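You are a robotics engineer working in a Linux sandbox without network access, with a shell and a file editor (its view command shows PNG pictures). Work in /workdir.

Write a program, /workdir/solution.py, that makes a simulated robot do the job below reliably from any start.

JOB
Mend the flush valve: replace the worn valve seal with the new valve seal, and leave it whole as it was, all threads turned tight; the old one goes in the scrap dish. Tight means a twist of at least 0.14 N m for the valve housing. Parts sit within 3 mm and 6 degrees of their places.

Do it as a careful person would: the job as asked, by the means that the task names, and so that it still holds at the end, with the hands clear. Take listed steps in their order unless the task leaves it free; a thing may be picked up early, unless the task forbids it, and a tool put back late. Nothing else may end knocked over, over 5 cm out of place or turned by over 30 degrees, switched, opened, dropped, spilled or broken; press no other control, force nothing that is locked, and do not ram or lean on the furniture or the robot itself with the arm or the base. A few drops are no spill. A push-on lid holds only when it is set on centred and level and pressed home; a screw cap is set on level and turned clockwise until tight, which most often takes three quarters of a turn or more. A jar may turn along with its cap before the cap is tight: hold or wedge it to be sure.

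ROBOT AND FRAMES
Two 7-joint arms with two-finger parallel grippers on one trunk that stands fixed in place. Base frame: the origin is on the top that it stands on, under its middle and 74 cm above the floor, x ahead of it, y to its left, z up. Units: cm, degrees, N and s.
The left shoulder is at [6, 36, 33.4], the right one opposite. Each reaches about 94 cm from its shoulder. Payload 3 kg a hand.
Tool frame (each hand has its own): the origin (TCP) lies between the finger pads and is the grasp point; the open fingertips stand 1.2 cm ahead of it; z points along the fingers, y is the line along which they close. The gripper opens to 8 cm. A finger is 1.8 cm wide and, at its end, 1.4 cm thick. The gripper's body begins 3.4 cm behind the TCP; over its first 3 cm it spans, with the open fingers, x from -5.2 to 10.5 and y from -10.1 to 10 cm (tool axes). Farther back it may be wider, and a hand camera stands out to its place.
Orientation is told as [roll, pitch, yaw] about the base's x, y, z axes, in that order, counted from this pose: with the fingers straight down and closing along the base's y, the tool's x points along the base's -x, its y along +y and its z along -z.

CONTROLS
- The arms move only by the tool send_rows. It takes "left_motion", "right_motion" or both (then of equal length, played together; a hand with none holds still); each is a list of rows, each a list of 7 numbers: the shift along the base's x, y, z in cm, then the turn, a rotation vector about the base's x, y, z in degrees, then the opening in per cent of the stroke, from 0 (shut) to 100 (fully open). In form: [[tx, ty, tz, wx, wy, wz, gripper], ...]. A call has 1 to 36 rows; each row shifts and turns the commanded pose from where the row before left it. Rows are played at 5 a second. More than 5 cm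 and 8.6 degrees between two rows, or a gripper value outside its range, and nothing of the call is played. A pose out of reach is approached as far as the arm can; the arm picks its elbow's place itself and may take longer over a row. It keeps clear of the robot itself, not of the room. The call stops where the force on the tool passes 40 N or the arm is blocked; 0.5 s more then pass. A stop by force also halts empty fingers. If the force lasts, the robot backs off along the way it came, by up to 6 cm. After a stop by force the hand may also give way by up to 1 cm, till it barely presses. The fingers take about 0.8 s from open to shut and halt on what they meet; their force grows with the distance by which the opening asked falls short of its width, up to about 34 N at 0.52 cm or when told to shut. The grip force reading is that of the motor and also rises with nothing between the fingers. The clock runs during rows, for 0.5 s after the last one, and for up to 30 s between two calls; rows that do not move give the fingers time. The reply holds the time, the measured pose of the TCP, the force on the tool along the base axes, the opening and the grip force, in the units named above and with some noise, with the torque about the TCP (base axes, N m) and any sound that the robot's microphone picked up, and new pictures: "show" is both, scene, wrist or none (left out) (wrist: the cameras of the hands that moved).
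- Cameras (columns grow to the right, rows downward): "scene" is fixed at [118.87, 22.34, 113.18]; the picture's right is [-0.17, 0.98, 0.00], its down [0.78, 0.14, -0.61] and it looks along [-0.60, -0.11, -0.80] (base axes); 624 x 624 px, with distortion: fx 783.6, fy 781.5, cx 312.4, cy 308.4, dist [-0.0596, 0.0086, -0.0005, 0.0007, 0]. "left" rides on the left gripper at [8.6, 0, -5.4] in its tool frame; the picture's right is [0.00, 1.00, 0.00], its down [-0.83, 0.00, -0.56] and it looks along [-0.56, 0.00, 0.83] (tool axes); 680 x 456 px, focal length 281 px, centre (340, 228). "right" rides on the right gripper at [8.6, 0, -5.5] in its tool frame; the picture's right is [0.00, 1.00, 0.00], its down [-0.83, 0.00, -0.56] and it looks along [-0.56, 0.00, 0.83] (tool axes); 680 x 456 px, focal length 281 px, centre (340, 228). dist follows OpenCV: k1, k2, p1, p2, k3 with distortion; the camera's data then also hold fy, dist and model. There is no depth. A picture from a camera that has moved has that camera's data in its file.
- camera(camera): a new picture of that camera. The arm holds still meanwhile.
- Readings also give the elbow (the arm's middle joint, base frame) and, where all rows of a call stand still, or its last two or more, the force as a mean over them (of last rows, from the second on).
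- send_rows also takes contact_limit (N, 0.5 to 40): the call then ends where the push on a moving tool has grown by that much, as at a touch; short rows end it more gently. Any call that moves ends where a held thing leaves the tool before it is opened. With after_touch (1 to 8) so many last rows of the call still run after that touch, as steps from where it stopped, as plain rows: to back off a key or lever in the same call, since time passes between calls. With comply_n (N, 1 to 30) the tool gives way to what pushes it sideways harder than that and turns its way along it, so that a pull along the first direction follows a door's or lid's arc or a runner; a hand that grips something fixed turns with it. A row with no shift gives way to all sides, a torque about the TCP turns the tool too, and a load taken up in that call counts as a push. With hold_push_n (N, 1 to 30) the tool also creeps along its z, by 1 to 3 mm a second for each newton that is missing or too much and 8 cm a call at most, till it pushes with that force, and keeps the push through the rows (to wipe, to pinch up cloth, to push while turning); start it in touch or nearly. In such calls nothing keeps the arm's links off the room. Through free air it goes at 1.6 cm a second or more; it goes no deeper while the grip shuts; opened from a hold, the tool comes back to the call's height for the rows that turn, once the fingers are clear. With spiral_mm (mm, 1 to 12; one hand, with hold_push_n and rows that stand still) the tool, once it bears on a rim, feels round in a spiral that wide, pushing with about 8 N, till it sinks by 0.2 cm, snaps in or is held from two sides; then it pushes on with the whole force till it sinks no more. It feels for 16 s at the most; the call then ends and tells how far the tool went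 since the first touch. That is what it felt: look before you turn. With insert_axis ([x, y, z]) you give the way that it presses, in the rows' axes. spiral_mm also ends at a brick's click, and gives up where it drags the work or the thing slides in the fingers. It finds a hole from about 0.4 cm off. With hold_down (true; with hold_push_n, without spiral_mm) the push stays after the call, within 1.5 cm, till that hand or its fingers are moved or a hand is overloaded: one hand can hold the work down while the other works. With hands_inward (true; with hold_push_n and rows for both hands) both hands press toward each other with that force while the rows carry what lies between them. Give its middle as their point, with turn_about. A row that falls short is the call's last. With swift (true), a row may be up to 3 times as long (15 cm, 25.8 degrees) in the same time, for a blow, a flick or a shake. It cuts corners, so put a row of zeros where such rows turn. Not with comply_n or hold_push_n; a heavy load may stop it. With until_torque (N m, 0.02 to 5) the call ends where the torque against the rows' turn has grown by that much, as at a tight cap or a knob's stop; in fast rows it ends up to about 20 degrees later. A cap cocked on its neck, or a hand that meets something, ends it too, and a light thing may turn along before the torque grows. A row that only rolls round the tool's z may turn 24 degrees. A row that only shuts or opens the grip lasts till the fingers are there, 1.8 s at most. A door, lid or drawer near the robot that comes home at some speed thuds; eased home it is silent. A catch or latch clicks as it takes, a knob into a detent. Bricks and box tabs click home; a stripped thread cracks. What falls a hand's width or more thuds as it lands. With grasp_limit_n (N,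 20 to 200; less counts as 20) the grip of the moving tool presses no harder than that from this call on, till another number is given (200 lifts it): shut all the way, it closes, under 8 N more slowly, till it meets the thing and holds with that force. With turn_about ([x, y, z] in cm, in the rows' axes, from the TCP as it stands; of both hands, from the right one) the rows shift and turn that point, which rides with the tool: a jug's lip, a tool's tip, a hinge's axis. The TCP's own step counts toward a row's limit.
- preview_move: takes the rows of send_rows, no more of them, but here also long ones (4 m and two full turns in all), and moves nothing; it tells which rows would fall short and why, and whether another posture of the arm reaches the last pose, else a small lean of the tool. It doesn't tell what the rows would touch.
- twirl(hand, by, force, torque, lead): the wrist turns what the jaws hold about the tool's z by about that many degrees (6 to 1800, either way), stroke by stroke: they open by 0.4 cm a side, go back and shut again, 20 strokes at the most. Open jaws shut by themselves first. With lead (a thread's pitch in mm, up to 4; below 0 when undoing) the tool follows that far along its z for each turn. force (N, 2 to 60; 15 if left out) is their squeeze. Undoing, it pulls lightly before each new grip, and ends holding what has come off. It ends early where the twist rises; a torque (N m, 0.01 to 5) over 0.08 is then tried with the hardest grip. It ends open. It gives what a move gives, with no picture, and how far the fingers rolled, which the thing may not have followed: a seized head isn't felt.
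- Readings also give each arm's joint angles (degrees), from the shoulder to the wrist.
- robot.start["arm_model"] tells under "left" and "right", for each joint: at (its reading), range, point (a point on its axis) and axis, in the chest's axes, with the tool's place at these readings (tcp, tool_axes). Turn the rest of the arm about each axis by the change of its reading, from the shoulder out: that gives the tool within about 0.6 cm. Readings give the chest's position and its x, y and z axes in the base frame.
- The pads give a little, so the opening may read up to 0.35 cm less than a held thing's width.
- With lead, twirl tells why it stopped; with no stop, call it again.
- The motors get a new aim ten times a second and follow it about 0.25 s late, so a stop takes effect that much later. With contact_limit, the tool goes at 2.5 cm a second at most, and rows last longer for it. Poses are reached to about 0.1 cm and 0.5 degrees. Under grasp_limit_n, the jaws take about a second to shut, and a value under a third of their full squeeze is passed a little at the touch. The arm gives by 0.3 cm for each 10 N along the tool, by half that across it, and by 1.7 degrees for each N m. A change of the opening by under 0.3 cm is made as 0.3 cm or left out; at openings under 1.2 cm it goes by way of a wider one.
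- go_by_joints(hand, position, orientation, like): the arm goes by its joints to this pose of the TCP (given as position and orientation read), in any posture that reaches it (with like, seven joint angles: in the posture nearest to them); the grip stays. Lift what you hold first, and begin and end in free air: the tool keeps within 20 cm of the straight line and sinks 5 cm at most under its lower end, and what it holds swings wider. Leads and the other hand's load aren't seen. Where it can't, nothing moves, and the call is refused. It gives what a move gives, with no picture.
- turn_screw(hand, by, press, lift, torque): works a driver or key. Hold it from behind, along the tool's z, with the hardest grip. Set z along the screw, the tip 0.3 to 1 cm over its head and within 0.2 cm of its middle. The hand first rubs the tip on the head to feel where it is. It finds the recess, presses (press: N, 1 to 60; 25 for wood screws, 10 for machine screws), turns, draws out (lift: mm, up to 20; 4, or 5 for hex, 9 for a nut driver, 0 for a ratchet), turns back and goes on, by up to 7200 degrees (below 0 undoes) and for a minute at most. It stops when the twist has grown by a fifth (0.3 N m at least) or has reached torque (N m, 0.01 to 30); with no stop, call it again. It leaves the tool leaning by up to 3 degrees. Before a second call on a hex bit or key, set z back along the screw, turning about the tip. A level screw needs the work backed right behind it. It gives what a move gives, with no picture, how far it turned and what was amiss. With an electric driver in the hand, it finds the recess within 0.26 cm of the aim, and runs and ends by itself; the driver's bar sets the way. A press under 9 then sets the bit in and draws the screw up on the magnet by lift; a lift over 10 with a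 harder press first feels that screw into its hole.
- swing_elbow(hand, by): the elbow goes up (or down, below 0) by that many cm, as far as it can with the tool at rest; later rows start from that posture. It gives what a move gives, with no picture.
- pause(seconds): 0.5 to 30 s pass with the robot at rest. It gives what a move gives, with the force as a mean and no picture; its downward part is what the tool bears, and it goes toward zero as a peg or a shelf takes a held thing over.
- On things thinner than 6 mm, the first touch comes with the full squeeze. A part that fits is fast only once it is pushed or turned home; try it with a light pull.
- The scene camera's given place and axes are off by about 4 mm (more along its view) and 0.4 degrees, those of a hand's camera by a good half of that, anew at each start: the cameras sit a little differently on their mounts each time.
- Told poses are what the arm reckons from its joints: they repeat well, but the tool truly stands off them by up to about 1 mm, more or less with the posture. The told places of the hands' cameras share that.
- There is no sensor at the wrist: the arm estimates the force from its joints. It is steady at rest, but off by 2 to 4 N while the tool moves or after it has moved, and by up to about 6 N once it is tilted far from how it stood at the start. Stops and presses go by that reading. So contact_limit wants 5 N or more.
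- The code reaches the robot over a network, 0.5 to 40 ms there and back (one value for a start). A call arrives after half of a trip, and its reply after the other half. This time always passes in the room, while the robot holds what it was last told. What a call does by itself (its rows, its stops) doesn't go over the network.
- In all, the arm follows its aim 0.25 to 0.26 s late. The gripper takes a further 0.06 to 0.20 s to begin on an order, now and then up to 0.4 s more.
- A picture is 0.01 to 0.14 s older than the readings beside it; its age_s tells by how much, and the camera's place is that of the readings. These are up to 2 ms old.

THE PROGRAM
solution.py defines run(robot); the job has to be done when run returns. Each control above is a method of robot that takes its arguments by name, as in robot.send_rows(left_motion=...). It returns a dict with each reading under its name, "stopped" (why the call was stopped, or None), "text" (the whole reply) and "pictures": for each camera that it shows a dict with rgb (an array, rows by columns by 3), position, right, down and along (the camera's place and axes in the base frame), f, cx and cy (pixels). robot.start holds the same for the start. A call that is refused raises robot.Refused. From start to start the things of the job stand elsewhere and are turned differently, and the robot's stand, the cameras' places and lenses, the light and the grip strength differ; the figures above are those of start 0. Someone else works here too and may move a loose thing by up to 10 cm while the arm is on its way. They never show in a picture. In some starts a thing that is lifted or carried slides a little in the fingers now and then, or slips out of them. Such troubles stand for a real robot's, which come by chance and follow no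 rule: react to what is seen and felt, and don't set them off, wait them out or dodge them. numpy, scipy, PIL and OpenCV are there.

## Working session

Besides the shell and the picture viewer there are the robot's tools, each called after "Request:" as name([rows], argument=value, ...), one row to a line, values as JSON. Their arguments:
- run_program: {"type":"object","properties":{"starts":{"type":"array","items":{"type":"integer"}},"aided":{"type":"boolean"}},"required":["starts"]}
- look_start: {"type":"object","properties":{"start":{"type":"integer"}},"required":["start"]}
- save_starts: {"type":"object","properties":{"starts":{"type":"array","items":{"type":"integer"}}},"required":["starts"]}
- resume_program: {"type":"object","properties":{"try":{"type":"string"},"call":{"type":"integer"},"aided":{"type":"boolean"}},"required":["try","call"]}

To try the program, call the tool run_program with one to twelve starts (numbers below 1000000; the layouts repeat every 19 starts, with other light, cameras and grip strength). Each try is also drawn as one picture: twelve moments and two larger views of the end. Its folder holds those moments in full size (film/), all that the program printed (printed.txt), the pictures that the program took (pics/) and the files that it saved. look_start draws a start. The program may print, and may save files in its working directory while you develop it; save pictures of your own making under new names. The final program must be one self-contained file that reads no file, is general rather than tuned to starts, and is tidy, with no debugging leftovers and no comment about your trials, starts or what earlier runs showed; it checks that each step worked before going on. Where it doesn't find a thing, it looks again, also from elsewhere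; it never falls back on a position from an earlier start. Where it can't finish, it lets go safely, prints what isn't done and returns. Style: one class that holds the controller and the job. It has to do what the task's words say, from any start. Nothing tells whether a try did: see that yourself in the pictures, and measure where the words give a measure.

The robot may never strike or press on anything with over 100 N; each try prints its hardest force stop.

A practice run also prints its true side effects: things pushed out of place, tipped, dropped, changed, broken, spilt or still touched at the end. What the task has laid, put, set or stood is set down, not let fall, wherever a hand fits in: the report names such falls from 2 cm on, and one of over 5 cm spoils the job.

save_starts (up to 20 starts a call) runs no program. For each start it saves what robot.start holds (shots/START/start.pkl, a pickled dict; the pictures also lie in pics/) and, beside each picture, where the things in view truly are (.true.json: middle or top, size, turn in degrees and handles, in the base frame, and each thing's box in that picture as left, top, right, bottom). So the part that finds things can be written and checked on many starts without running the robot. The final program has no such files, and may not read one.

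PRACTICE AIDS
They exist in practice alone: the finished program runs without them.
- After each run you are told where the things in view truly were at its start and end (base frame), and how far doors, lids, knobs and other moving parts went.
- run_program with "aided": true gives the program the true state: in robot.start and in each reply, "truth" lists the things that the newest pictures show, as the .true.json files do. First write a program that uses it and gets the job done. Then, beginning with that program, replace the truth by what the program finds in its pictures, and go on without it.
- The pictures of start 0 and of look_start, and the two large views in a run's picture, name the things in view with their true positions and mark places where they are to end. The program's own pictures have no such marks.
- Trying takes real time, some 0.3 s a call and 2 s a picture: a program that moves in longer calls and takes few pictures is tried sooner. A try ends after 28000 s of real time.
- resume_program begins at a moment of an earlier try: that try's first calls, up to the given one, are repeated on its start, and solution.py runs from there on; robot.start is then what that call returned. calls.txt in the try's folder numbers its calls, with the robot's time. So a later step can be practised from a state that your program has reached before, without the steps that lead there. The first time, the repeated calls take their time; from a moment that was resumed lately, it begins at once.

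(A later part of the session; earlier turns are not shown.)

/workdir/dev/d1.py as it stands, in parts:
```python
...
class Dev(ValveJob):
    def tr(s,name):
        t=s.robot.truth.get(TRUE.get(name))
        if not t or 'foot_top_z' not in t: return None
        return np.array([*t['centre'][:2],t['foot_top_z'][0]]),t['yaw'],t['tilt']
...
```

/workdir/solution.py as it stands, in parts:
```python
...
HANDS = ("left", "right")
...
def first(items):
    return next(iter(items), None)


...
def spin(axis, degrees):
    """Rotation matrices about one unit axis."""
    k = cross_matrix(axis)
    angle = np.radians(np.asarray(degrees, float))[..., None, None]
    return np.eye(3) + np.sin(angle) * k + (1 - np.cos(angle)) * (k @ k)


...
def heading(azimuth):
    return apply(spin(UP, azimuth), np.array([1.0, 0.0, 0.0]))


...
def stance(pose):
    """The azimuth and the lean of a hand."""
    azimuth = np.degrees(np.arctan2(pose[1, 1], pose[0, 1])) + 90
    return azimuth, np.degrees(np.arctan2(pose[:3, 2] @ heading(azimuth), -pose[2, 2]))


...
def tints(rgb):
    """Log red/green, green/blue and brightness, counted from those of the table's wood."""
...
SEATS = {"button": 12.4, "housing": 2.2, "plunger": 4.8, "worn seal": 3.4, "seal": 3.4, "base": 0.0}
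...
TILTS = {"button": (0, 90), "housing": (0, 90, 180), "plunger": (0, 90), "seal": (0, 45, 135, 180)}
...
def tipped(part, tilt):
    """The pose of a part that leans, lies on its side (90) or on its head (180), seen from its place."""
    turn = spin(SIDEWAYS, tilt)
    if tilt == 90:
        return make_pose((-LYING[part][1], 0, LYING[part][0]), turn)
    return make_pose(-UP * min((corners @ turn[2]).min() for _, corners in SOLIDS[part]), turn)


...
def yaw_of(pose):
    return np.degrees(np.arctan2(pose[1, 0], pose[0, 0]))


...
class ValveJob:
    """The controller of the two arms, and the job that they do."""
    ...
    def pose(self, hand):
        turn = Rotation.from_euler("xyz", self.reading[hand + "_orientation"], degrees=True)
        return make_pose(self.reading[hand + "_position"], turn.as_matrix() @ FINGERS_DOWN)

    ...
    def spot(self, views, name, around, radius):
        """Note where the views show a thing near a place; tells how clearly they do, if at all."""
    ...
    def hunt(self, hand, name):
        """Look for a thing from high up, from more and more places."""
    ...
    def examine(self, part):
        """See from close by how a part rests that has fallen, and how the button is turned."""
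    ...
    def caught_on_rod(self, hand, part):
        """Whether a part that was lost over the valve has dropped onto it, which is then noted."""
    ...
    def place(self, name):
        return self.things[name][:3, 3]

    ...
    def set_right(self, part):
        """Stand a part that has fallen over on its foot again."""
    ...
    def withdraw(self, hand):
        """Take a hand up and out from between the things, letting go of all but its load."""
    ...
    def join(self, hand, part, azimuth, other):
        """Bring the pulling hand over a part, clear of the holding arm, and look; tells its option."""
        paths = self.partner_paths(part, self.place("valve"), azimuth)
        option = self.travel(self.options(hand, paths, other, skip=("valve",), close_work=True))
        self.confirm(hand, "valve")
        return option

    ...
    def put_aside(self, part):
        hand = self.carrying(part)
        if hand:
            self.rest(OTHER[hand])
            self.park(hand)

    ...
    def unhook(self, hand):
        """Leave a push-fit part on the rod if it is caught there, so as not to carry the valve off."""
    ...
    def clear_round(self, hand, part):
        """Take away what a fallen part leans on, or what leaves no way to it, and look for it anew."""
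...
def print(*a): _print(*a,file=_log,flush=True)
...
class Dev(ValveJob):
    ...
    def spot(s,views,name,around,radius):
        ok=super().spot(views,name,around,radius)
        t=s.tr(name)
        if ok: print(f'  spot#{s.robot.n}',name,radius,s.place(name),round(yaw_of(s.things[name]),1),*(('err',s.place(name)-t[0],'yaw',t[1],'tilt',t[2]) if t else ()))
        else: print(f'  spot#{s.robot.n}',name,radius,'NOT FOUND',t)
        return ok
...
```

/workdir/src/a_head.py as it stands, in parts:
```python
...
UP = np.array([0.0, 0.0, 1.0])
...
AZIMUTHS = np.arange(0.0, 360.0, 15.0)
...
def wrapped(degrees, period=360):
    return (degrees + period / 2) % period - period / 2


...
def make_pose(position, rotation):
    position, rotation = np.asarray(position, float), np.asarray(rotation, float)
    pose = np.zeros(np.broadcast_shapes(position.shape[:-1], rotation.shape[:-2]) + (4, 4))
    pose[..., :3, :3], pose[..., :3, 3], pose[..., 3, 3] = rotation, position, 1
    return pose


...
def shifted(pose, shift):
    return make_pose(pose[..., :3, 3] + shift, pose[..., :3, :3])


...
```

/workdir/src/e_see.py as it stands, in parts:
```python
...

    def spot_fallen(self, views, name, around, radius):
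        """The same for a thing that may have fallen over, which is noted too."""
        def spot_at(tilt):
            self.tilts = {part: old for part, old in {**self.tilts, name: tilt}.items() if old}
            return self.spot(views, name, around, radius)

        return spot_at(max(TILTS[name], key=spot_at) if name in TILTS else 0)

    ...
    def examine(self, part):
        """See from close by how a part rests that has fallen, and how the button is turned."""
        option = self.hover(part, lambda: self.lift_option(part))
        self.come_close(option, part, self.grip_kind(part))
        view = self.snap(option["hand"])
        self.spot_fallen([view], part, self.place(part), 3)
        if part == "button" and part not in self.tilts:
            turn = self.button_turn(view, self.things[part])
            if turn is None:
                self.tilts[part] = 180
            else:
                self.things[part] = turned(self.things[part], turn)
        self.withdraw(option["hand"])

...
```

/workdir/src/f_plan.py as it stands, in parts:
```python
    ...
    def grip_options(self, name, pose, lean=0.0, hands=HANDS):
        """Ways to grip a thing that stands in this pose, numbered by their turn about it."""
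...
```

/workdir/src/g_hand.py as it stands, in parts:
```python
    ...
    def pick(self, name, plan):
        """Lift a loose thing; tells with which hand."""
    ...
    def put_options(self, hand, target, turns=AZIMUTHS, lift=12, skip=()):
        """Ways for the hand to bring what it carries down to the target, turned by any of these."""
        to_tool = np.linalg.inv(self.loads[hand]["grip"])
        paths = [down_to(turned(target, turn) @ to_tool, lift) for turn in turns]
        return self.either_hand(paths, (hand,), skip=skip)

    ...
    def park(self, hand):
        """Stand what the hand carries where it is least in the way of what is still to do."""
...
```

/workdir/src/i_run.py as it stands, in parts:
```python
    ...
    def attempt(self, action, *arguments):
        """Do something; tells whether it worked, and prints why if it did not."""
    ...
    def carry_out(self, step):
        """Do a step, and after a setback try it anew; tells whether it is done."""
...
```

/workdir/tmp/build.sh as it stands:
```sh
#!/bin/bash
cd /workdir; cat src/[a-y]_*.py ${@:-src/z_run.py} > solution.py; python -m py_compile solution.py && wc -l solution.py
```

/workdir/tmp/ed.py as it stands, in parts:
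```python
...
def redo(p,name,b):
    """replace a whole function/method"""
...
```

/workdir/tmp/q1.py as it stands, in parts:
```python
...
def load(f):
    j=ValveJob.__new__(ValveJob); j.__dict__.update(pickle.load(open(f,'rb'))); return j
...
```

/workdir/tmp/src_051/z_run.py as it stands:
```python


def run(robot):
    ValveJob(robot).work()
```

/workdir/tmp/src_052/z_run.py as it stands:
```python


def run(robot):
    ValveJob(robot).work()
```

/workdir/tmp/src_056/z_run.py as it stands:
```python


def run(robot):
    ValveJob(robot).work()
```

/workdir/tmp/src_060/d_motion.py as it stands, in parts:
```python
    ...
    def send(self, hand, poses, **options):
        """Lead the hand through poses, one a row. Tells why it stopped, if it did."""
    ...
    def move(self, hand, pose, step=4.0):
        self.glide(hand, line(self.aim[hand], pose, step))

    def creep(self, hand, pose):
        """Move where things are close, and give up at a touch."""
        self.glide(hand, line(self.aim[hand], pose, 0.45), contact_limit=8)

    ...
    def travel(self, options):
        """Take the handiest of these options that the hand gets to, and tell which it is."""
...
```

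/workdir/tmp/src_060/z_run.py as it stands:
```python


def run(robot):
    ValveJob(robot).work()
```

```bash
cd /workdir && cp tmp/final_060.py solution.py; grep -v '^   \.' runs/064_start111/log.txt | cut -c1-150 | grep -v "spot#.* seal 23" | head -90; grep -n "STEP dropped (3.3" runs/064_start111/log.txt;  sed -n '/STEP dropped (3.3/,$p' runs/064_start111/log.txt | cut -c1-260 | head -40; grep -B8 "STEP dropped (3.3" runs/064_start111/log.txt | cut -c1-200
```

```text
resume (np.float64(4.289999999999997), '/workdir/runs/063_start111/state_6_r491.pkl')
  spot#498 valve 2 [ 50.13 -15.36   0.  ] 62.8 err [0.03 0.04 0.  ] yaw 63.0 tilt 0
  spot#501 valve 2 [ 50.13 -15.35   0.  ] 62.8 err [0.03 0.05 0.  ] yaw 63.0 tilt 0
  check#509 valve [46.59  0.09 11.98] up [-0. -0.] err [-0.01  0.19  0.08] yaw 90 90.0 tilt 0
  spot#515 valve 2 [46.54 -0.01  0.  ] 90.3 err [-0.06  0.09  0.  ] yaw 90.0 tilt 0
  spot#521 seal 2 [ 47.74 -19.96   0.  ] 52.3 err [-0.06 -0.26  0.  ] yaw -25.0 tilt 0
  spot#524 seal 3 [ 47.81 -19.71   0.  ] 52.3 err [ 0.01 -0.01  0.  ] yaw -25.0 tilt 0
  spot#524 seal 3 NOT FOUND (array([ 47.8, -19.7,   0. ]), -25.0, 0)
  spot#524 seal 3 NOT FOUND (array([ 47.8, -19.7,   0. ]), -25.0, 0)
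  spot#524 seal 3 [ 47.77 -20.05   0.  ] 52.3 err [-0.03 -0.35  0.  ] yaw -25.0 tilt 0
  spot#524 seal 3 [ 47.81 -19.71   0.  ] 52.3 err [ 0.01 -0.01  0.  ] yaw -25.0 tilt 0
STEP get
  spot#528 seal 2 [ 47.78 -19.66   0.  ] 52.3 err [-0.02  0.04  0.  ] yaw -25.0 tilt 0
  spot#531 seal 2 [ 47.81 -19.71   0.  ] 52.3 err [ 0.01 -0.01  0.  ] yaw -25.0 tilt 0
  learn#536 seal [ 47.86 -19.79   0.  ] up [0. 0.] err [-0.04 -0.09  0.  ] yaw 52 -26.0 tilt 0
  check#540 seal [46.52  0.04 18.  ] up [-0.01 -0.  ] err [0.12 0.04 0.  ] yaw 90 12.0 tilt 0
  spot#540 valve 2 [46.56  0.03  0.  ] 90.3 err [-0.04  0.13  0.  ] yaw 90.0 tilt 0
Setback: the right hand has lost the seal
STEP dropped (4.6, -2.6) [ 4.65 -2.57  1.2 ] 0
  spot#552 seal 2 [49.1   4.46  1.1 ] 91.5 err [ 0.   -0.24 -0.1 ] yaw 12.0 tilt 0
  spot#555 seal 3 [49.1   4.78  1.1 ] 91.5 err [ 0.    0.08 -0.1 ] yaw 12.0 tilt 0
  spot#555 seal 3 NOT FOUND (array([49.1,  4.7,  1.2]), 12.0, 0)
  spot#555 seal 3 NOT FOUND (array([49.1,  4.7,  1.2]), 12.0, 0)
  spot#555 seal 3 [49.16  4.45  1.1 ] 91.5 err [ 0.06 -0.25 -0.1 ] yaw 12.0 tilt 0
  spot#555 seal 3 [49.1   4.78  1.1 ] 91.5 err [ 0.    0.08 -0.1 ] yaw 12.0 tilt 0
STEP get
  spot#559 seal 2 [49.08  4.77  1.1 ] 91.5 err [-0.02  0.07 -0.1 ] yaw 12.0 tilt 0
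  spot#562 seal 2 [49.07  4.76  1.1 ] 91.5 err [-0.03  0.06 -0.1 ] yaw 12.0 tilt 0
  learn#567 seal [49.06  4.67  1.1 ] up [ 0. -0.] err [-0.04 -0.03 -0.1 ] yaw 92 12.0 tilt 0
  check#571 seal [46.63  0.09 17.97] up [ 0.01 -0.  ] err [ 0.03  0.09 -0.13] yaw 90 11.0 tilt 0
  spot#571 valve 2 [46.58  0.09  0.  ] 91.1 err [-0.02  0.09  0.  ] yaw 91.0 tilt 0
Setback: the right hand has lost the seal
STEP dropped (-3.6, 1.0) [-10.26   1.58   0.  ] 180
  POSTURE right [ -1.5  19.7  54.6  99.  -27.  102.9 -17. ] -> [-50.  48.  80. 138. -65.  55. -25.]
  -> [-49.1  46.2  79.6 138.2 -62.6  53.1 -25.9] True
  spot#586 seal 2 [ 45.29 -10.09   0.  ] -63.6 err [0.09 0.11 0.  ] yaw 20.0 tilt 180
  spot#589 seal 3 [45.23 -9.72  0.  ] -63.6 err [0.03 0.48 0.  ] yaw 20.0 tilt 180
  spot#589 seal 3 [ 45.49 -10.31   0.  ] -131.0 err [ 0.29 -0.11  0.  ] yaw 20.0 tilt 180
  spot#589 seal 3 [ 45.21 -10.9    0.  ] 62.8 err [ 0.01 -0.7   0.  ] yaw 20.0 tilt 180
  spot#589 seal 3 [ 45.27 -10.08   0.  ] 62.8 err [0.07 0.12 0.  ] yaw 20.0 tilt 180
  spot#589 seal 3 [ 45.27 -10.08   0.  ] 62.8 err [0.07 0.12 0.  ] yaw 20.0 tilt 180
  spot#593 seal 2 [ 45.26 -10.1    0.  ] 62.8 err [0.06 0.1  0.  ] yaw 20.0 tilt 180
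  spot#596 seal 2 [ 45.26 -10.09   0.  ] 62.8 err [0.06 0.11 0.  ] yaw 20.0 tilt 180
  learn#601 seal [ 45.32 -10.01   0.  ] up [-0. -0.] err [0.02 0.19 0.  ] yaw 63 20.0 tilt 180
  check#619 seal [ 52.51 -19.53  11.97] up [-0.  0.] err [-0.49  1.87  3.47] yaw 60 -43.0 tilt 58
  spot#624 seal 2 [ 52.57 -19.87   0.  ] 59.9 err [-0.03  0.13  0.  ] yaw -56.0 tilt 0
  spot#630 seal 2 [ 52.64 -19.59   0.  ] -107.3 err [0.04 0.41 0.  ] yaw -56.0 tilt 0
  spot#633 seal 3 [ 52.66 -19.8    0.  ] -107.3 err [0.06 0.2  0.  ] yaw -56.0 tilt 0
  spot#633 seal 3 NOT FOUND (array([ 52.6, -20. ,   0. ]), -56.0, 0)
  spot#633 seal 3 NOT FOUND (array([ 52.6, -20. ,   0. ]), -56.0, 0)
  spot#633 seal 3 [ 52.66 -19.44   0.  ] -107.3 err [0.06 0.56 0.  ] yaw -56.0 tilt 0
  spot#633 seal 3 [ 52.66 -19.8    0.  ] -107.3 err [0.06 0.2  0.  ] yaw -56.0 tilt 0
STEP get
  spot#637 seal 2 [ 52.68 -19.88   0.  ] -107.3 err [0.08 0.12 0.  ] yaw -56.0 tilt 0
  spot#640 seal 2 [ 52.72 -19.83   0.  ] -107.3 err [0.12 0.17 0.  ] yaw -56.0 tilt 0
  learn#645 seal [ 52.84 -19.87  -0.  ] up [-0. -0.] err [ 0.14  0.23 -0.  ] yaw -107 -57.0 tilt 0
  check#649 seal [46.53  0.05 17.95] up [-0. -0.] err [ 0.03  0.15 -0.05] yaw -74 -23.0 tilt 0
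  spot#649 valve 2 [46.52  0.04  0.  ] 91.0 err [-0.08  0.04  0.  ] yaw 91.0 tilt 0
Setback: the left hand has lost the seal
STEP dropped (3.3, 2.2) [ 3.2   2.16 15.1 ] 0
  spot#661 valve 2 [46.5   0.05  0.  ] 91.1 err [-0.1   0.05  0.  ] yaw 91.0 tilt 0
  spot#664 valve 2 [46.5   0.09  0.  ] 90.9 err [-0.1   0.09  0.  ] yaw 91.0 tilt 0
Setback: the left hand has lost the valve
  spot#673 valve 23 [49.05 -2.06  0.  ] 71.7 err [ 2.45 -2.06  0.  ] yaw 91.0 tilt 0
Setback: no hand gets to work at the seal
Setback: no hand gets to work at the seal
Setback: no hand gets to work at the seal
Setback: no hand gets to work at the seal
Setback: no hand gets to work at the seal
Setback: no hand gets to work at the seal
186:STEP dropped (3.3, 2.2) [ 3.2   2.16 15.1 ] 0
STEP dropped (3.3, 2.2) [ 3.2   2.16 15.1 ] 0
   .655 980s l 3  p[44.23, 3.45, 19.03] o[-0.8, -0.1, -73.6] f[1.2, -0.5, -0.4] tz-0.1 w8.01 
   .656 982s l 9  p[44.15, 3.5, 33.97] o[-0.1, 34.1, -90.3] f[0.9, 0.9, 0.6] tz-0.16 w8.01 
  spot#658 seal 23 [38.35  2.11  0.  ] 0.0 err [ -5.95  -1.09 -15.1 ] yaw -23.0 tilt 0
  spot#658 seal 23 [38.39  2.12  0.  ] 46.8 err [ -5.91  -1.08 -15.1 ] yaw -23.0 tilt 0
  spot#658 seal 23 [38.85  2.53  0.  ] -142.4 err [ -5.45  -0.67 -15.1 ] yaw -23.0 tilt 0
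  spot#658 seal 23 [38.48  2.23  0.  ] -142.4 err [ -5.82  -0.97 -15.1 ] yaw -23.0 tilt 0
  spot#658 seal 23 [38.48  2.23  0.  ] -142.4 err [ -5.82  -0.97 -15.1 ] yaw -23.0 tilt 0
   .659 987s l 10  p[46.49, -0.02, 24.71] o[0.0, -0.1, -58.9] f[1.3, 2.5, -0.4] tz0.06 w8.01 
  spot#661 valve 2 [46.5   0.05  0.  ] 91.1 err [-0.1   0.05  0.  ] yaw 91.0 tilt 0
   .662 988s l 2  p[46.49, -0.02, 24.7] o[0.0, -0.1, -58.9] f[1.1, 2.6, -0.3] tz0.05 w2.94 
   .663 990s l 5  p[46.5, 0.06, 16.74] o[0.0, 0.0, -59.0] f[1.0, -0.1, 0.6] tz0.03 w2.94 
  spot#664 valve 2 [46.5   0.09  0.  ] 90.9 err [-0.1   0.09  0.  ] yaw 91.0 tilt 0
   .665 991s l 3  p[46.52, 0.07, 15.71] o[0.0, 0.0, -59.0] f[-0.3, 0.1, 1.4] tz-0.05 w2.94 
   .666 993s l 7 {'contact_limit': 8} p[46.51, 0.11, 13.2] o[0.0, 0.0, -58.9] f[2.4, 0.1, 0.0] tz-0.04 w2.94 
   .667 994s l 4 {'contact_limit': 7} p[46.54, 0.1, 12.68] o[0.0, 0.0, -58.9] f[2.2, 0.4, 0.5] tz0.02 w2.94 
   .668 996s l 2  p[46.54, 0.1, 12.63] o[0.0, -0.1, -58.9] f[2.6, 0.0, 0.0] tz0.03 w0.78 
   .669 997s l 8  p[46.53, 0.12, 17.96] o[0.1, -0.1, -59.0] f[1.3, -0.1, -0.3] tz-0.01 w0.0 stopped in row 4 (left hand): the held thing left the tool; the commanded pose is now the measured one
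Setback: the left hand has lost the valve
   .670 998s l 2  p[46.54, 0.13, 17.94] o[0.0, 0.0, -59.0] f[1.5, 0.0, 0.0] tz-0.03 w8.01 
   .671 1001s l 12  p[46.54, 0.11, 33.99] o[0.1, 34.0, -89.8] f[0.8, 1.2, 1.2] tz0.07 w8.01 
  spot#673 valve 23 [49.05 -2.06  0.  ] 71.7 err [ 2.45 -2.06  0.  ] yaw 91.0 tilt 0
Setback: no hand gets to work at the seal
Setback: no hand gets to work at the seal
Setback: no hand gets to work at the seal
Setback: no hand gets to work at the seal
Setback: no hand gets to work at the seal
Setback: no hand gets to work at the seal
   .646 970s l 7  p[52.82, -19.81, 13.32] o[-0.5, 0.0, -107.4] f[0.9, -0.2, 0.0] tz-0.01 w3.61 
   .647 973s l 13  p[46.46, 0.13, 19.31] o[-0.3, 0.0, -73.7] f[1.1, -0.4, -0.6] tz-0.26 w3.61 
  check#649 seal [46.53  0.05 17.95] up [-0. -0.] err [ 0.03  0.15 -0.05] yaw -74 -23.0 tilt 0
  spot#649 valve 2 [46.52  0.04  0.  ] 91.0 err [-0.08  0.04  0.  ] yaw 91.0 tilt 0
   .650 974s l 5  p[44.18, 3.3, 19.43] o[-0.4, 0.0, -73.7] f[1.4, 0.1, 0.3] tz-0.09 w3.61 
   .651 976s l 4  p[44.19, 3.45, 16.52] o[-0.8, 0.0, -73.7] f[1.7, 0.4, 0.0] tz-0.17 w3.61 
   .652 978s l 6  p[44.19, 3.45, 16.51] o[-0.8, 0.0, -73.6] f[1.7, 0.2, 0.3] tz-0.17 w8.01 
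Setback: the left hand has lost the seal
STEP dropped (3.3, 2.2) [ 3.2   2.16 15.1 ] 0
```

View /workdir/runs/064_start111/film.png

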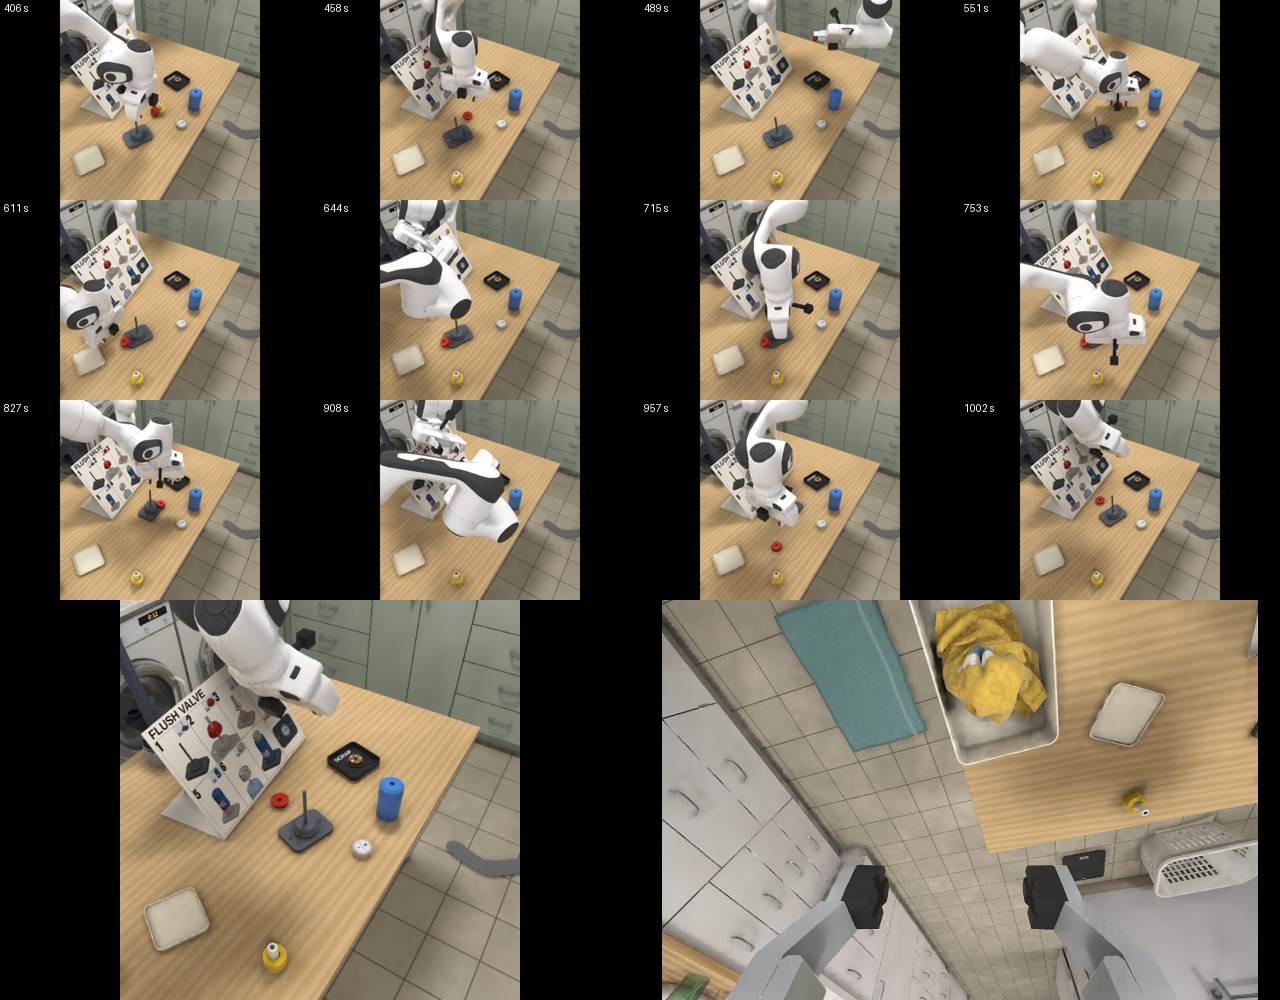

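```bash
cd /workdir && grep -c "force on" runs/064_start111/log.txt; grep "stopped" runs/064_start111/log.txt | cut -c1-230; grep -n -i "stop\|force" runs/064_start111/calls.txt | head; python3 - <<'E'
import sys; sys.path.insert(0,'tmp'); from ed import *
redo('i_run','recover','''
    def find_lost(self):
        """Find whatever is lost, the latest first, and see how it rests."""
        while self.lost:
            hand, name = self.lost[-1]
            loose = not self.caught_on_rod(hand, name)
            if loose:
                self.hunt(hand, name)
            if loose and name in SEATS:
                self.clear_round(hand, name)
            self.lost.pop()
            if loose and name in TILTS:
                self.examine(name)

    def recover(self):
        """Take the hands clear, find and set right whatever is lost, and free them for a new grip."""
        for hand in sorted(HANDS, key=lambda hand: stance(self.pose(hand))[1] < 70):
            self.unhook(hand)
            self.withdraw(hand)
        for _ in range(4):
            self.find_lost()
            for part in SEATS:
                if part not in self.tilts:
                    self.put_aside(part)
            if not self.tilts:
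                return
            self.set_right(first(self.tilts))
        raise RuntimeError("a part that has fallen over does not stay on its foot")
''')
E
tmp/build.sh; cp solution.py tmp/cand.py; cp tmp/final_060.py solution.py
cat > tmp/lean.py <<'E'
import sys,glob,pickle,time; sys.path.insert(0,'tmp')
from cand import *
np.set_printoptions(precision=2,suppress=True)
for run,ns in (('063_start111',(495,498,501,507,516,519,570,573,596,599,626,629,642,645,265,268,294,297,382,385,470)),('064_start111',(521,524,552,555,586,589))):
  for n in ns:
    try: v=pickle.load(open(f'runs/{run}/v{n:03d}.pkl','rb'))
    except Exception as e: print(n,'none'); continue
    v['tint']=tints(v['rgb']); t=v['truth']['new valve seal']
    j=ValveJob.__new__(ValveJob); j.stack=v['stack']; out=[]; t0=time.time()
    for tilt in TILTS['seal']:
        j.things=dict(v['things']); j.tilts={'seal':tilt} if tilt else {}
        s=j.spot([v],'seal',j.place('seal'),3)
        c=(j.things['seal']@tipped('seal',tilt)@[0,0,.7,1])[:3]
        out.append(f"{tilt}: {s:.2f} {c-t['centre'] if s else ''} {round(yaw_of(j.things['seal'])) if s and tilt%180 else ''}")
    print(run[:3],n,'tilt',t['tilt'],'z',round(v['camera'][2,3]),' | '.join(out),round(time.time()-t0,1))
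E
python3 tmp/lean.py
```

```text
3
   .512 791s r 20 {'contact_limit': 5} p[46.52, 0.02, 12.59] o[0.1, 0.4, 104.7] f[-0.3, -0.7, -1.1] tz0.09 w0.78 stopped in row 10 (right hand): the force on the tool changed by as much as was asked; the commanded pose now lies on
   .621 941s l 5 {'contact_limit': 8} p[52.52, -19.53, 4.27] o[0.1, -0.1, -75.1] f[-0.2, 1.2, 1.6] tz-0.08 w2.94 stopped in row 3 (left hand): the force on the tool changed by as much as was asked; the commanded pose now lies on t
   .622 942s l 2  p[52.51, -19.53, 4.27] o[0.1, 0.0, -75.1] f[-0.8, 0.6, 0.1] tz-0.02 w5.63 stopped in row 1 (left hand): the force on the tool passed its limit at 40 N (the readings are from after the stop); the commanded pose is
   .669 997s l 8  p[46.53, 0.12, 17.96] o[0.1, -0.1, -59.0] f[1.3, -0.1, -0.3] tz-0.01 w0.0 stopped in row 4 (left hand): the held thing left the tool; the commanded pose is now the measured one
1967 solution.py
063 495 tilt 137 z 43 0: 0.94 [ 0.01  0.36 -1.2 ]  | 45: 0.95 [0.08 0.01 0.16] -110 | 135: 0.95 [ 0.09  0.11 -0.05] -124 | 180: 0.92 [ 0.11  0.34 -1.2 ]  0.2
063 498 tilt 137 z 22 0: 0.56 [ 0.31  0.63 -1.2 ]  | 45: 0.78 [0.1  0.1  0.16] 59 | 135: 0.94 [ 0.01  0.01 -0.05] -121 | 180: 0.61 [ 0.27  0.49 -1.2 ]  0.2
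063 501 tilt 137 z 13 0: 0.00   | 45: 0.62 [0.11 0.01 0.16] 60 | 135: 0.88 [ 0.03  0.01 -0.05] -120 | 180: 0.00   0.2
063 507 tilt 137 z 17 0: 0.00   | 45: 0.62 [0.38 0.56 0.16] 47 | 135: 0.92 [ 0.11  0.21 -0.05] -107 | 180: 0.49 [ 0.08  0.03 -1.2 ]  0.2
063 516 tilt 137 z 22 0: 0.55 [ 0.26  0.7  -1.2 ]  | 45: 0.78 [0.08 0.11 0.16] 59 | 135: 0.94 [-0.02  0.03 -0.05] -121 | 180: 0.60 [ 0.24  0.53 -1.2 ]  0.2
063 519 tilt 137 z 13 0: 0.00   | 45: 0.62 [0.05 0.03 0.16] 60 | 135: 0.88 [-0.    0.02 -0.05] -121 | 180: 0.00   0.2
063 570 tilt 137 z 22 0: 0.55 [ 0.28  0.68 -1.2 ]  | 45: 0.78 [0.1  0.1  0.16] 59 | 135: 0.94 [-0.    0.02 -0.05] -121 | 180: 0.59 [ 0.25  0.51 -1.2 ]  0.2
063 573 tilt 137 z 13 0: 0.00   | 45: 0.62 [0.05 0.02 0.16] 60 | 135: 0.88 [-0.    0.01 -0.05] -121 | 180: 0.00   0.2
063 596 tilt 137 z 17 0: 0.48 [-0.31 -0.14 -1.2 ]  | 45: 0.76 [0.39 0.46 0.16] 63 | 135: 0.94 [ 0.2   0.07 -0.05] -130 | 180: 0.56 [-0.01  0.04 -1.2 ]  0.2
063 599 tilt 135 z 8 0: 0.00   | 45: 0.74 [0.2  0.33 0.16] 78 | 135: 0.88 [ 0.28  0.09 -0.05] -111 | 180: 0.00   0.2
063 626 tilt 135 z 53 0: 0.00   | 45: 0.00   | 135: 0.00   | 180: 0.00   0.3
063 629 tilt 135 z 17 0: 0.00   | 45: 0.62 [0.36 0.6  0.16] 74 | 135: 0.91 [ 0.18  0.22 -0.05] -131 | 180: 0.47 [ 0.09 -0.01 -1.2 ]  0.2
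063 642 tilt 135 z 22 0: 0.54 [ 0.28  0.77 -1.2 ]  | 45: 0.78 [0.07 0.16 0.16] 58 | 135: 0.95 [-0.02  0.07 -0.05] -122 | 180: 0.58 [ 0.25  0.59 -1.2 ]  0.2
063 645 tilt 135 z 13 0: 0.00   | 45: 0.60 [0.02 0.11 0.16] 61 | 135: 0.88 [-0.01  0.08 -0.05] -121 | 180: 0.00   0.2
063 265 tilt 64 z 43 0: 0.00   | 45: 0.00   | 135: 0.00   | 180: 0.00   0.2
063 268 tilt 64 z 23 0: 0.72 [ 0.45  0.58 -1.6 ]  | 45: 0.71 [ 0.24  0.43 -0.24] 84 | 135: 0.71 [ 0.15  0.21 -0.45] -96 | 180: 0.68 [ 0.35  0.61 -1.6 ]  0.2
063 294 tilt 64 z 19 0: 0.84 [-1.76 -3.16 -1.6 ]  | 45: 0.72 [-1.8  -2.41 -0.24] 63 | 135: 0.69 [-2.06 -2.52 -0.45] -119 | 180: 0.91 [-1.87 -2.87 -1.6 ]  0.2
063 297 tilt 64 z 10 0: 0.62 [-1.73 -3.25 -1.6 ]  | 45: 0.00   | 135: 0.00   | 180: 0.83 [-1.83 -2.87 -1.6 ]  0.2
063 382 tilt 180 z 19 0: 0.80 [0.21 0.06 0.  ]  | 45: 0.80 [-0.66  0.1   1.36] 178 | 135: 0.71 [-0.26  0.13  1.15] 24 | 180: 0.91 [-0.09  0.09  0.  ]  0.2
063 385 tilt 180 z 10 0: 0.62 [0.27 0.05 0.  ]  | 45: 0.46 [-0.65  0.28  1.36] 128 | 135: 0.00   | 180: 0.87 [-0.1   0.06  0.  ]  0.2
063 470 tilt 0 z 10 0: 0.89 [0.05 0.03 0.  ]  | 45: 0.00   | 135: 0.00   | 180: 0.68 [ 0.22 -0.27  0.  ]  0.2
064 521 tilt 0 z 19 0: 0.92 [-0.02  0.04  0.  ]  | 45: 0.68 [ 0.03 -0.66  1.36] -23 | 135: 0.63 [-0.17 -0.66  1.15] 148 | 180: 0.92 [-0.06 -0.26  0.  ]  0.2
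064 524 tilt 0 z 10 0: 0.89 [ 0.01 -0.01  0.  ]  | 45: 0.00   | 135: 0.00   | 180: 0.68 [-0.03 -0.35  0.  ]  0.2
064 552 tilt 0 z 20 0: 0.87 [ 0.    0.08 -0.1 ]  | 45: 0.65 [-0.21 -0.87  1.26] -160 | 135: 0.65 [ 0.05 -0.71  1.05] 30 | 180: 0.86 [ 0.   -0.24 -0.1 ]  0.2
064 555 tilt 0 z 11 0: 0.76 [ 0.    0.08 -0.1 ]  | 45: 0.00   | 135: 0.00   | 180: 0.59 [ 0.06 -0.25 -0.1 ]  0.2
064 586 tilt 180 z 19 0: 0.71 [ 0.16  0.44 -0.  ]  | 45: 0.79 [ 0.28 -0.39  1.36] -62 | 135: 0.76 [ 0.07 -0.1   1.15] 124 | 180: 0.91 [0.09 0.11 0.  ]  0.2
064 589 tilt 180 z 10 0: 0.64 [ 0.03  0.48 -0.  ]  | 45: 0.48 [-0.04 -0.49  1.36] -131 | 135: 0.45 [ 0.24 -0.26  1.15] 63 | 180: 0.89 [0.07 0.12 0.  ]  0.2
```

```bash
cd /workdir && python3 - <<'E'
import sys; sys.path.insert(0,'tmp'); from ed import *
redo('e_see','spot_fallen','''
    def spot_fallen(self, views, name, around, radius, close=False):
        """The same for a thing that may have fallen over, which is noted too; a lean shows only close by."""
        def spot_at(tilt):
            self.tilts = {part: old for part, old in {**self.tilts, name: tilt}.items() if old}
            return self.spot(views, name, around, radius)

        tilts = [tilt for tilt in TILTS.get(name, ()) if close or tilt % 90 == 0]
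        return spot_at(max(tilts, key=spot_at, default=0))
''')
rep('e_see','self.spot_fallen([view], part, self.place(part), 3)','self.spot_fallen([view], part, self.place(part), 3, close=True)')
E
cat > dev/p6.py <<'E'
def main(j):
    j.step=6
    for off in ((3.7,0.6),(-3.5,-1.4),(0.5,3.7)):
        box_={}
        def get():
            box_['h']=h=j.pick('seal',lambda: first(j.grip_options('seal',j.things['seal'],48)) or first(j.grip_options('seal',j.things['seal'],42)))
            p=(j.things['valve']@[*off,3.9,1])[:3]; d=j.place('valve')-p; az=np.degrees(np.arctan2(d[1],d[0]))
            ops=[o for o in j.put_options(h,make_pose(p,np.eye(3)),AZIMUTHS,13,('valve',)) if abs(wrapped(stance(o['path'][0])[0]-az))<35]
            _print('ops',len(ops))
            if not ops: j.park(h); box_['h']=None; return
            o=j.travel(ops); j.move(h,shifted(o['path'][-1],UP*2),2); j.creep(h,o['path'][-1])
        print('STEP get'); ok=j.attempt(get)
        V=np.linalg.inv(j.things['valve'])
        _print('brought',ok,j.reading['clock'])
        if not ok: any(j.attempt(j.recover) for _ in range(3)); continue
        h=box_['h']
        if not h: continue
        j.opening[h]=80; j.send(h,j.aim[h][None].repeat(6,0)); j.attempt(j.lose,h,'seal')
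        j.robot.camera(camera='scene'); j.robot.camera(camera=h); t=j.tr('seal'); _print('dropped',off,(V@[*t[0],1])[:3],t[2]); print('STEP dropped',off,(V@[*t[0],1])[:3],t[2])
        _print('recover',any(j.attempt(j.recover) for _ in range(3)),j.tilts,j.things.get('seal',np.eye(4))[:3,3],j.tr('seal'))
    _print('fit',j.carry_out(j.fit_seal),j.tr('seal'),j.tr('valve'))
E
grep "STEP" runs/061_start111/log.txt | head; awk 'length>120' src/*.py; tmp/build.sh dev/d1.py dev/p6.py
```

```text
STEP get
STEP dropped (4.2, 0) [12.35  7.24 -0.6 ] 64
STEP get
2062 solution.py
```

```bash
cd /workdir && head -4 runs/061_start111/log.txt | cut -c1-200; ls runs/*111*/state*; python3 - <<'E'
import pickle,glob
for f in glob.glob('runs/*111/state_[56].pkl'):
    d=pickle.load(open(f,'rb')); print(f,d[1],d[2],d[0][0])
E
```

```text
resume (np.float64(0.010000000000002274), '/workdir/runs/058_start111/state_6.pkl')
STEP get
   .240 383s l 19  p[25.03, 66.02, 46.01] o[0.3, 0.0, 45.0] f[1.1, -0.6, 1.4] tz-0.01 w5.91 
   .242 387s r 17  p[39.62, -35.04, 13.7] o[0.1, 0.1, -14.9] f[-0.6, -1.2, 1.7] tz0.07 w2.32 
runs/058_start111/state_0.pkl
runs/058_start111/state_1.pkl
runs/058_start111/state_10.pkl
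runs/058_start111/state_11.pkl
runs/058_start111/state_12.pkl
runs/058_start111/state_2.pkl
runs/058_start111/state_3.pkl
runs/058_start111/state_4.pkl
runs/058_start111/state_5.pkl
runs/058_start111/state_6.pkl
runs/058_start111/state_7.pkl
runs/058_start111/state_8.pkl
runs/058_start111/state_9.pkl
runs/061_start111/state_6_r261.pkl
runs/061_start111/state_6_r271.pkl
runs/061_start111/state_6_r275.pkl
runs/061_start111/state_6_r278.pkl
runs/062_start111/state_6_r261.pkl
runs/062_start111/state_6_r268.pkl
runs/062_start111/state_6_r283.pkl
runs/062_start111/state_6_r304.pkl
runs/062_start111/state_6_r320.pkl
runs/062_start111/state_6_r335.pkl
runs/063_start111/state_6_r261.pkl
runs/063_start111/state_6_r362.pkl
runs/063_start111/state_6_r455.pkl
runs/063_start111/state_6_r491.pkl
runs/063_start111/state_6_r507.pkl
runs/063_start111/state_6_r525.pkl
runs/063_start111/state_6_r543.pkl
runs/063_start111/state_6_r561.pkl
runs/063_start111/state_6_r580.pkl
runs/063_start111/state_6_r599.pkl
runs/063_start111/state_6_r629.pkl
runs/063_start111/state_6_r652.pkl
runs/063_start111/state_6_r669.pkl
runs/063_start111/state_6_r686.pkl
runs/063_start111/state_6_r703.pkl
runs/064_start111/state_6_r491.pkl
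runs/064_start111/state_6_r545.pkl
runs/064_start111/state_6_r576.pkl
runs/064_start111/state_6_r654.pkl
runs/064_start111/state_6_r669.pkl
runs/064_start111/state_6_r673.pkl
runs/058_start111/state_6.pkl 6 239 377.4
runs/058_start111/state_5.pkl 5 227 360.7
```

Request:
resume_program(try="058_start111", call=239, aided=true)

```text
start 111: the program ran to its end; ended at 448 s after 53 calls; force stops 0; side effects: none; picture: runs/065_start111/film.png
truly, at the start (base frame, cm): valve base middle [49.8, -15.3, 6.9], turned 46.0 degrees; new valve seal middle [39.6, -35.1, 1.1], turned 62.0 degrees; valve housing middle [49.8, -15.3, 7.3], turned 46.0 degrees; flush button middle [49.8, -15.3, 13.4], turned 46.0 degrees; scrap dish top [46.8, 24.8, 0.4], turned -105.0 degrees; scrap dish middle [46.8, 24.8, 1.1], turned 75.0 degrees; spares tray middle [39.6, -35.1, 0.6], turned 62.0 degrees
truly, at the end (base frame, cm): valve base middle [58.4, -25.5, 6.9], turned 16.0 degrees; new valve seal middle [62.1, -24.1, 3.1], turned 88.0 degrees; valve plunger middle [51.0, 1.4, 3.2], turned 59.0 degrees; valve float middle [51.0, 1.4, 1.8], turned 59.0 degrees; valve housing middle [62.9, 13.3, 5.1], turned 179.0 degrees; flush button middle [63.0, -0.3, 1.0], turned 60.0 degrees; worn valve seal middle [47.4, 25.2, 1.1], turned 24.0 degrees; scrap dish top [47.1, 24.7, 0.4], turned -105.0 degrees; valve leaflet middle [22.7, 5.3, 13.3], turned 97.0 degrees; spares tray middle [39.5, -35.2, 0.6], turned 62.0 degrees
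ops 4
brought True 410.6
dropped (3.7, 0.6) [3.8  0.76 0.7 ] 36
recover False {'seal': 180} [ 62.04 -24.22   1.1 ] (array([ 62.1, -24.1,   0.7]), 88.0, 36)
brought False 448.0
brought False 448.0
fit False (array([ 62.1, -24.1,   0.7]), 88.0, 36) (array([ 58.4, -25.5,   0. ]), 16.0, 0)
```

```bash
cd /workdir && cp tmp/final_060.py solution.py; sed -n '/STEP dropped/,$p' runs/065_start111/log.txt | cut -c1-190 | head -70
```

```text
STEP dropped (3.7, 0.6) [3.8  0.76 0.7 ] 36
   .266 416s r 11  p[51.85, -11.59, 18.99] o[-0.6, 48.5, 59.8] f[2.8, 0.6, 0.8] tz-0.18 w6.38 
   .267 418s r 7  p[51.82, -11.59, 34.02] o[-0.2, 33.8, 45.3] f[-0.1, -0.7, -0.7] tz-0.15 w6.38 
  spot#269 seal 23 [ 51.6  -11.84   1.1 ] 0.0 err [ 0.   -0.04  0.4 ] yaw 137.0 tilt 36
  spot#269 seal 23 [ 51.54 -11.91   1.1 ] 0.0 err [-0.06 -0.11  0.4 ] yaw 137.0 tilt 36
  spot#269 seal 23 [ 51.54 -11.91   1.1 ] 0.0 err [-0.06 -0.11  0.4 ] yaw 137.0 tilt 36
   .270 422s r 10  p[49.96, -15.33, 24.56] o[0.2, 0.3, 83.8] f[1.1, -0.5, 0.8] tz-0.09 w6.38 
  spot#272 valve 2 [ 50.09 -15.39   0.  ] 62.7 err [-0.01  0.11  0.  ] yaw 63.0 tilt 0
   .273 424s r 2  p[49.96, -15.33, 24.55] o[0.3, 0.4, 83.8] f[1.1, -0.6, 0.8] tz-0.08 w2.97 
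   .274 425s r 5  p[50.06, -15.37, 16.77] o[0.2, -0.3, 84.2] f[-1.7, -0.2, 0.0] tz0.14 w2.97 
  spot#275 valve 2 [ 50.1  -15.38   0.  ] 62.7 err [0.   0.12 0.  ] yaw 63.0 tilt 0
   .276 426s r 3  p[50.19, -15.36, 15.81] o[-0.1, 0.1, 84.2] f[-0.7, 0.2, 1.9] tz0.1 w2.97 
   .277 428s r 7 {'contact_limit': 8} p[50.17, -15.39, 13.22] o[-0.1, 0.0, 84.2] f[0.1, -0.9, 0.2] tz-0.1 w2.97 
   .278 430s r 4 {'contact_limit': 7} p[50.03, -15.33, 12.63] o[0.0, 0.1, 83.7] f[-0.1, -1.1, 1.3] tz0.13 w2.97 
   .279 431s r 2  p[50.02, -15.33, 12.63] o[-0.1, 0.0, 83.7] f[-0.6, -1.4, 2.0] tz0.21 w0.81 
   .280 433s r 8  p[50.03, -15.4, 24.56] o[0.0, 0.1, 83.7] f[-1.5, -0.8, -2.8] tz-0.15 w0.81 
   .281 436s r 10  p[58.45, -25.41, 24.64] o[0.0, -0.3, 36.5] f[0.9, 0.9, -2.0] tz0.03 w0.81 
  check#283 valve [ 58.51 -25.44  12.01] up [-0. -0.] err [0.11 0.06 0.01] yaw 16 15.0 tilt 0
   .284 438s r 6  p[58.55, -25.39, 15.65] o[0.0, 0.1, 36.1] f[-0.9, 0.1, -2.0] tz0.12 w0.81 
   .285 439s r 5 {'contact_limit': 8} p[58.51, -25.39, 13.6] o[0.0, 0.1, 36.6] f[1.0, -1.4, -1.5] tz0.11 w0.81 
   .286 442s r 20 {'contact_limit': 5} p[58.51, -25.39, 12.63] o[0.0, 0.1, 36.6] f[-1.4, 0.0, -1.3] tz0.13 w0.81 stopped in row 10 (right hand): the force on the tool changed by as much as w
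   .287 443s r 2  p[58.53, -25.39, 12.63] o[0.0, 0.1, 36.6] f[-1.4, -0.2, 1.2] tz0.12 w7.14 
   .288 445s r 8  p[58.46, -25.43, 24.58] o[0.0, 0.1, 36.6] f[-1.1, -2.5, 0.3] tz0.01 w7.14 
  spot#289 valve 2 [ 58.46 -25.37   0.  ] 15.5 err [0.06 0.13 0.  ] yaw 16.0 tilt 0
   .290 448s r 10  p[51.52, -11.83, 34.07] o[0.0, 33.9, 75.1] f[1.1, 0.5, 1.6] tz-0.01 w7.14 
  spot#292 seal 23 [ 62.31 -24.4    1.1 ] 0.0 err [ 0.21 -0.3   0.4 ] yaw 88.0 tilt 36
  spot#292 seal 23 [ 62.04 -24.22   1.1 ] 0.0 err [-0.06 -0.12  0.4 ] yaw 88.0 tilt 36
  spot#292 seal 23 [ 62.04 -24.22   1.1 ] 0.0 err [-0.06 -0.12  0.4 ] yaw 88.0 tilt 36
Setback: no hand gets to work at the seal
Setback: no hand gets to work at the seal
Setback: no hand gets to work at the seal
STEP get
Setback: no hand gets to work at the seal
Setback: no hand gets to work at the seal
Setback: no hand gets to work at the seal
Setback: no hand gets to work at the seal
STEP get
Setback: no hand gets to work at the seal
Setback: no hand gets to work at the seal
Setback: no hand gets to work at the seal
Setback: no hand gets to work at the seal
Setback: no hand gets to work at the seal
Setback: no hand gets to work at the seal
Setback: no hand gets to work at the seal
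Setback: no hand gets to work at the seal
```

View /workdir/runs/065_start111/film.png

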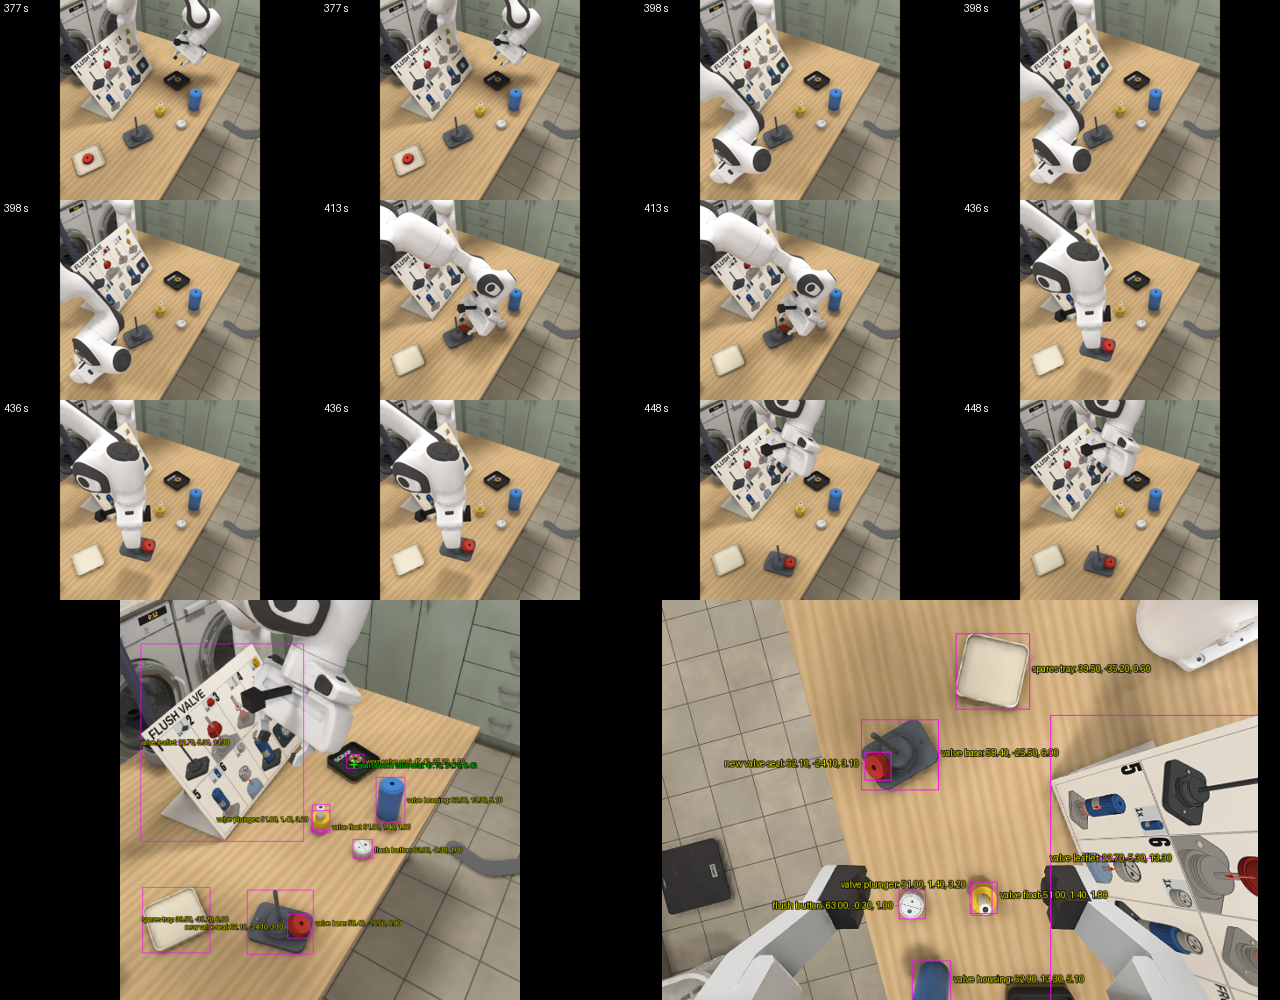

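```bash
cd /workdir && ls runs/065_start111/full*; tmp/build.sh; cp solution.py tmp/cand.py; cp tmp/final_060.py solution.py
cat > tmp/lean2.py <<'E'
import sys,glob,pickle,time; sys.path.insert(0,'tmp')
from cand import *
np.set_printoptions(precision=2,suppress=True,linewidth=200)
j=ValveJob.__new__(ValveJob); j.__dict__.update(pickle.load(open(sorted(glob.glob('runs/065_start111/full_r*'))[0],'rb')))
j.shunned=[]
V=j.things['valve']
for tilt,d in ((45,3.3),(45,3.6),(45,3.9),(135,3.9),(135,4.3),(0,4.2),(0,4.7),(0,5.3)):
    out=[]
    for b in (0,30,90,150,180,210,270,330):
        p=(V@[*(d*heading(b))[:2],1.1,1])[:3]; j.tilts={'seal':tilt} if tilt else {}
        j.things['seal']=make_pose(p,spin(UP,yaw_of(V)+b+(180 if tilt==135 else 0)))
        r=[(lean,round(o['margin'],1)) for lean in (20,35,42,48,55,62) for o in j.grip_options('seal',j.things['seal'],lean)[:1]]
        out.append(f'{b}:{[x[0] for x in r]}')
    print(tilt,d,*out)
E
python3 tmp/lean2.py
```

```text
runs/065_start111/full_r265.pkl
runs/065_start111/full_r292.pkl
1968 solution.py
45 3.3 0:[] 30:[] 90:[] 150:[] 180:[55, 62] 210:[55, 62] 270:[55, 62] 330:[55, 62]
45 3.6 0:[] 30:[] 90:[] 150:[] 180:[55, 62] 210:[55, 62] 270:[55, 62] 330:[55, 62]
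45 3.9 0:[] 30:[] 90:[] 150:[] 180:[55, 62] 210:[55, 62] 270:[55, 62] 330:[55, 62]
135 3.9 0:[] 30:[] 90:[] 150:[] 180:[55, 62] 210:[55, 62] 270:[55, 62] 330:[55, 62]
135 4.3 0:[] 30:[] 90:[] 150:[] 180:[48, 55, 62] 210:[48, 55, 62] 270:[48, 55, 62] 330:[48, 55, 62]
0 4.2 0:[20, 48] 30:[20] 90:[20] 150:[20, 48, 55, 62] 180:[20, 48, 55, 62] 210:[20, 48, 55, 62] 270:[20, 48, 55, 62] 330:[20, 48, 55, 62]
0 4.7 0:[20, 42, 48] 30:[20, 42] 90:[20, 42] 150:[20, 42, 48, 55, 62] 180:[20, 42, 48, 55, 62] 210:[20, 42, 48, 55, 62] 270:[20, 42, 48, 55, 62] 330:[20, 42, 48, 55, 62]
0 5.3 0:[20, 42] 30:[20] 90:[20] 150:[20, 42, 48, 55, 62] 180:[20, 42, 48, 55, 62] 210:[20, 42, 48, 55, 62] 270:[20, 42, 48, 55, 62] 330:[20, 42, 48, 55, 62]
```

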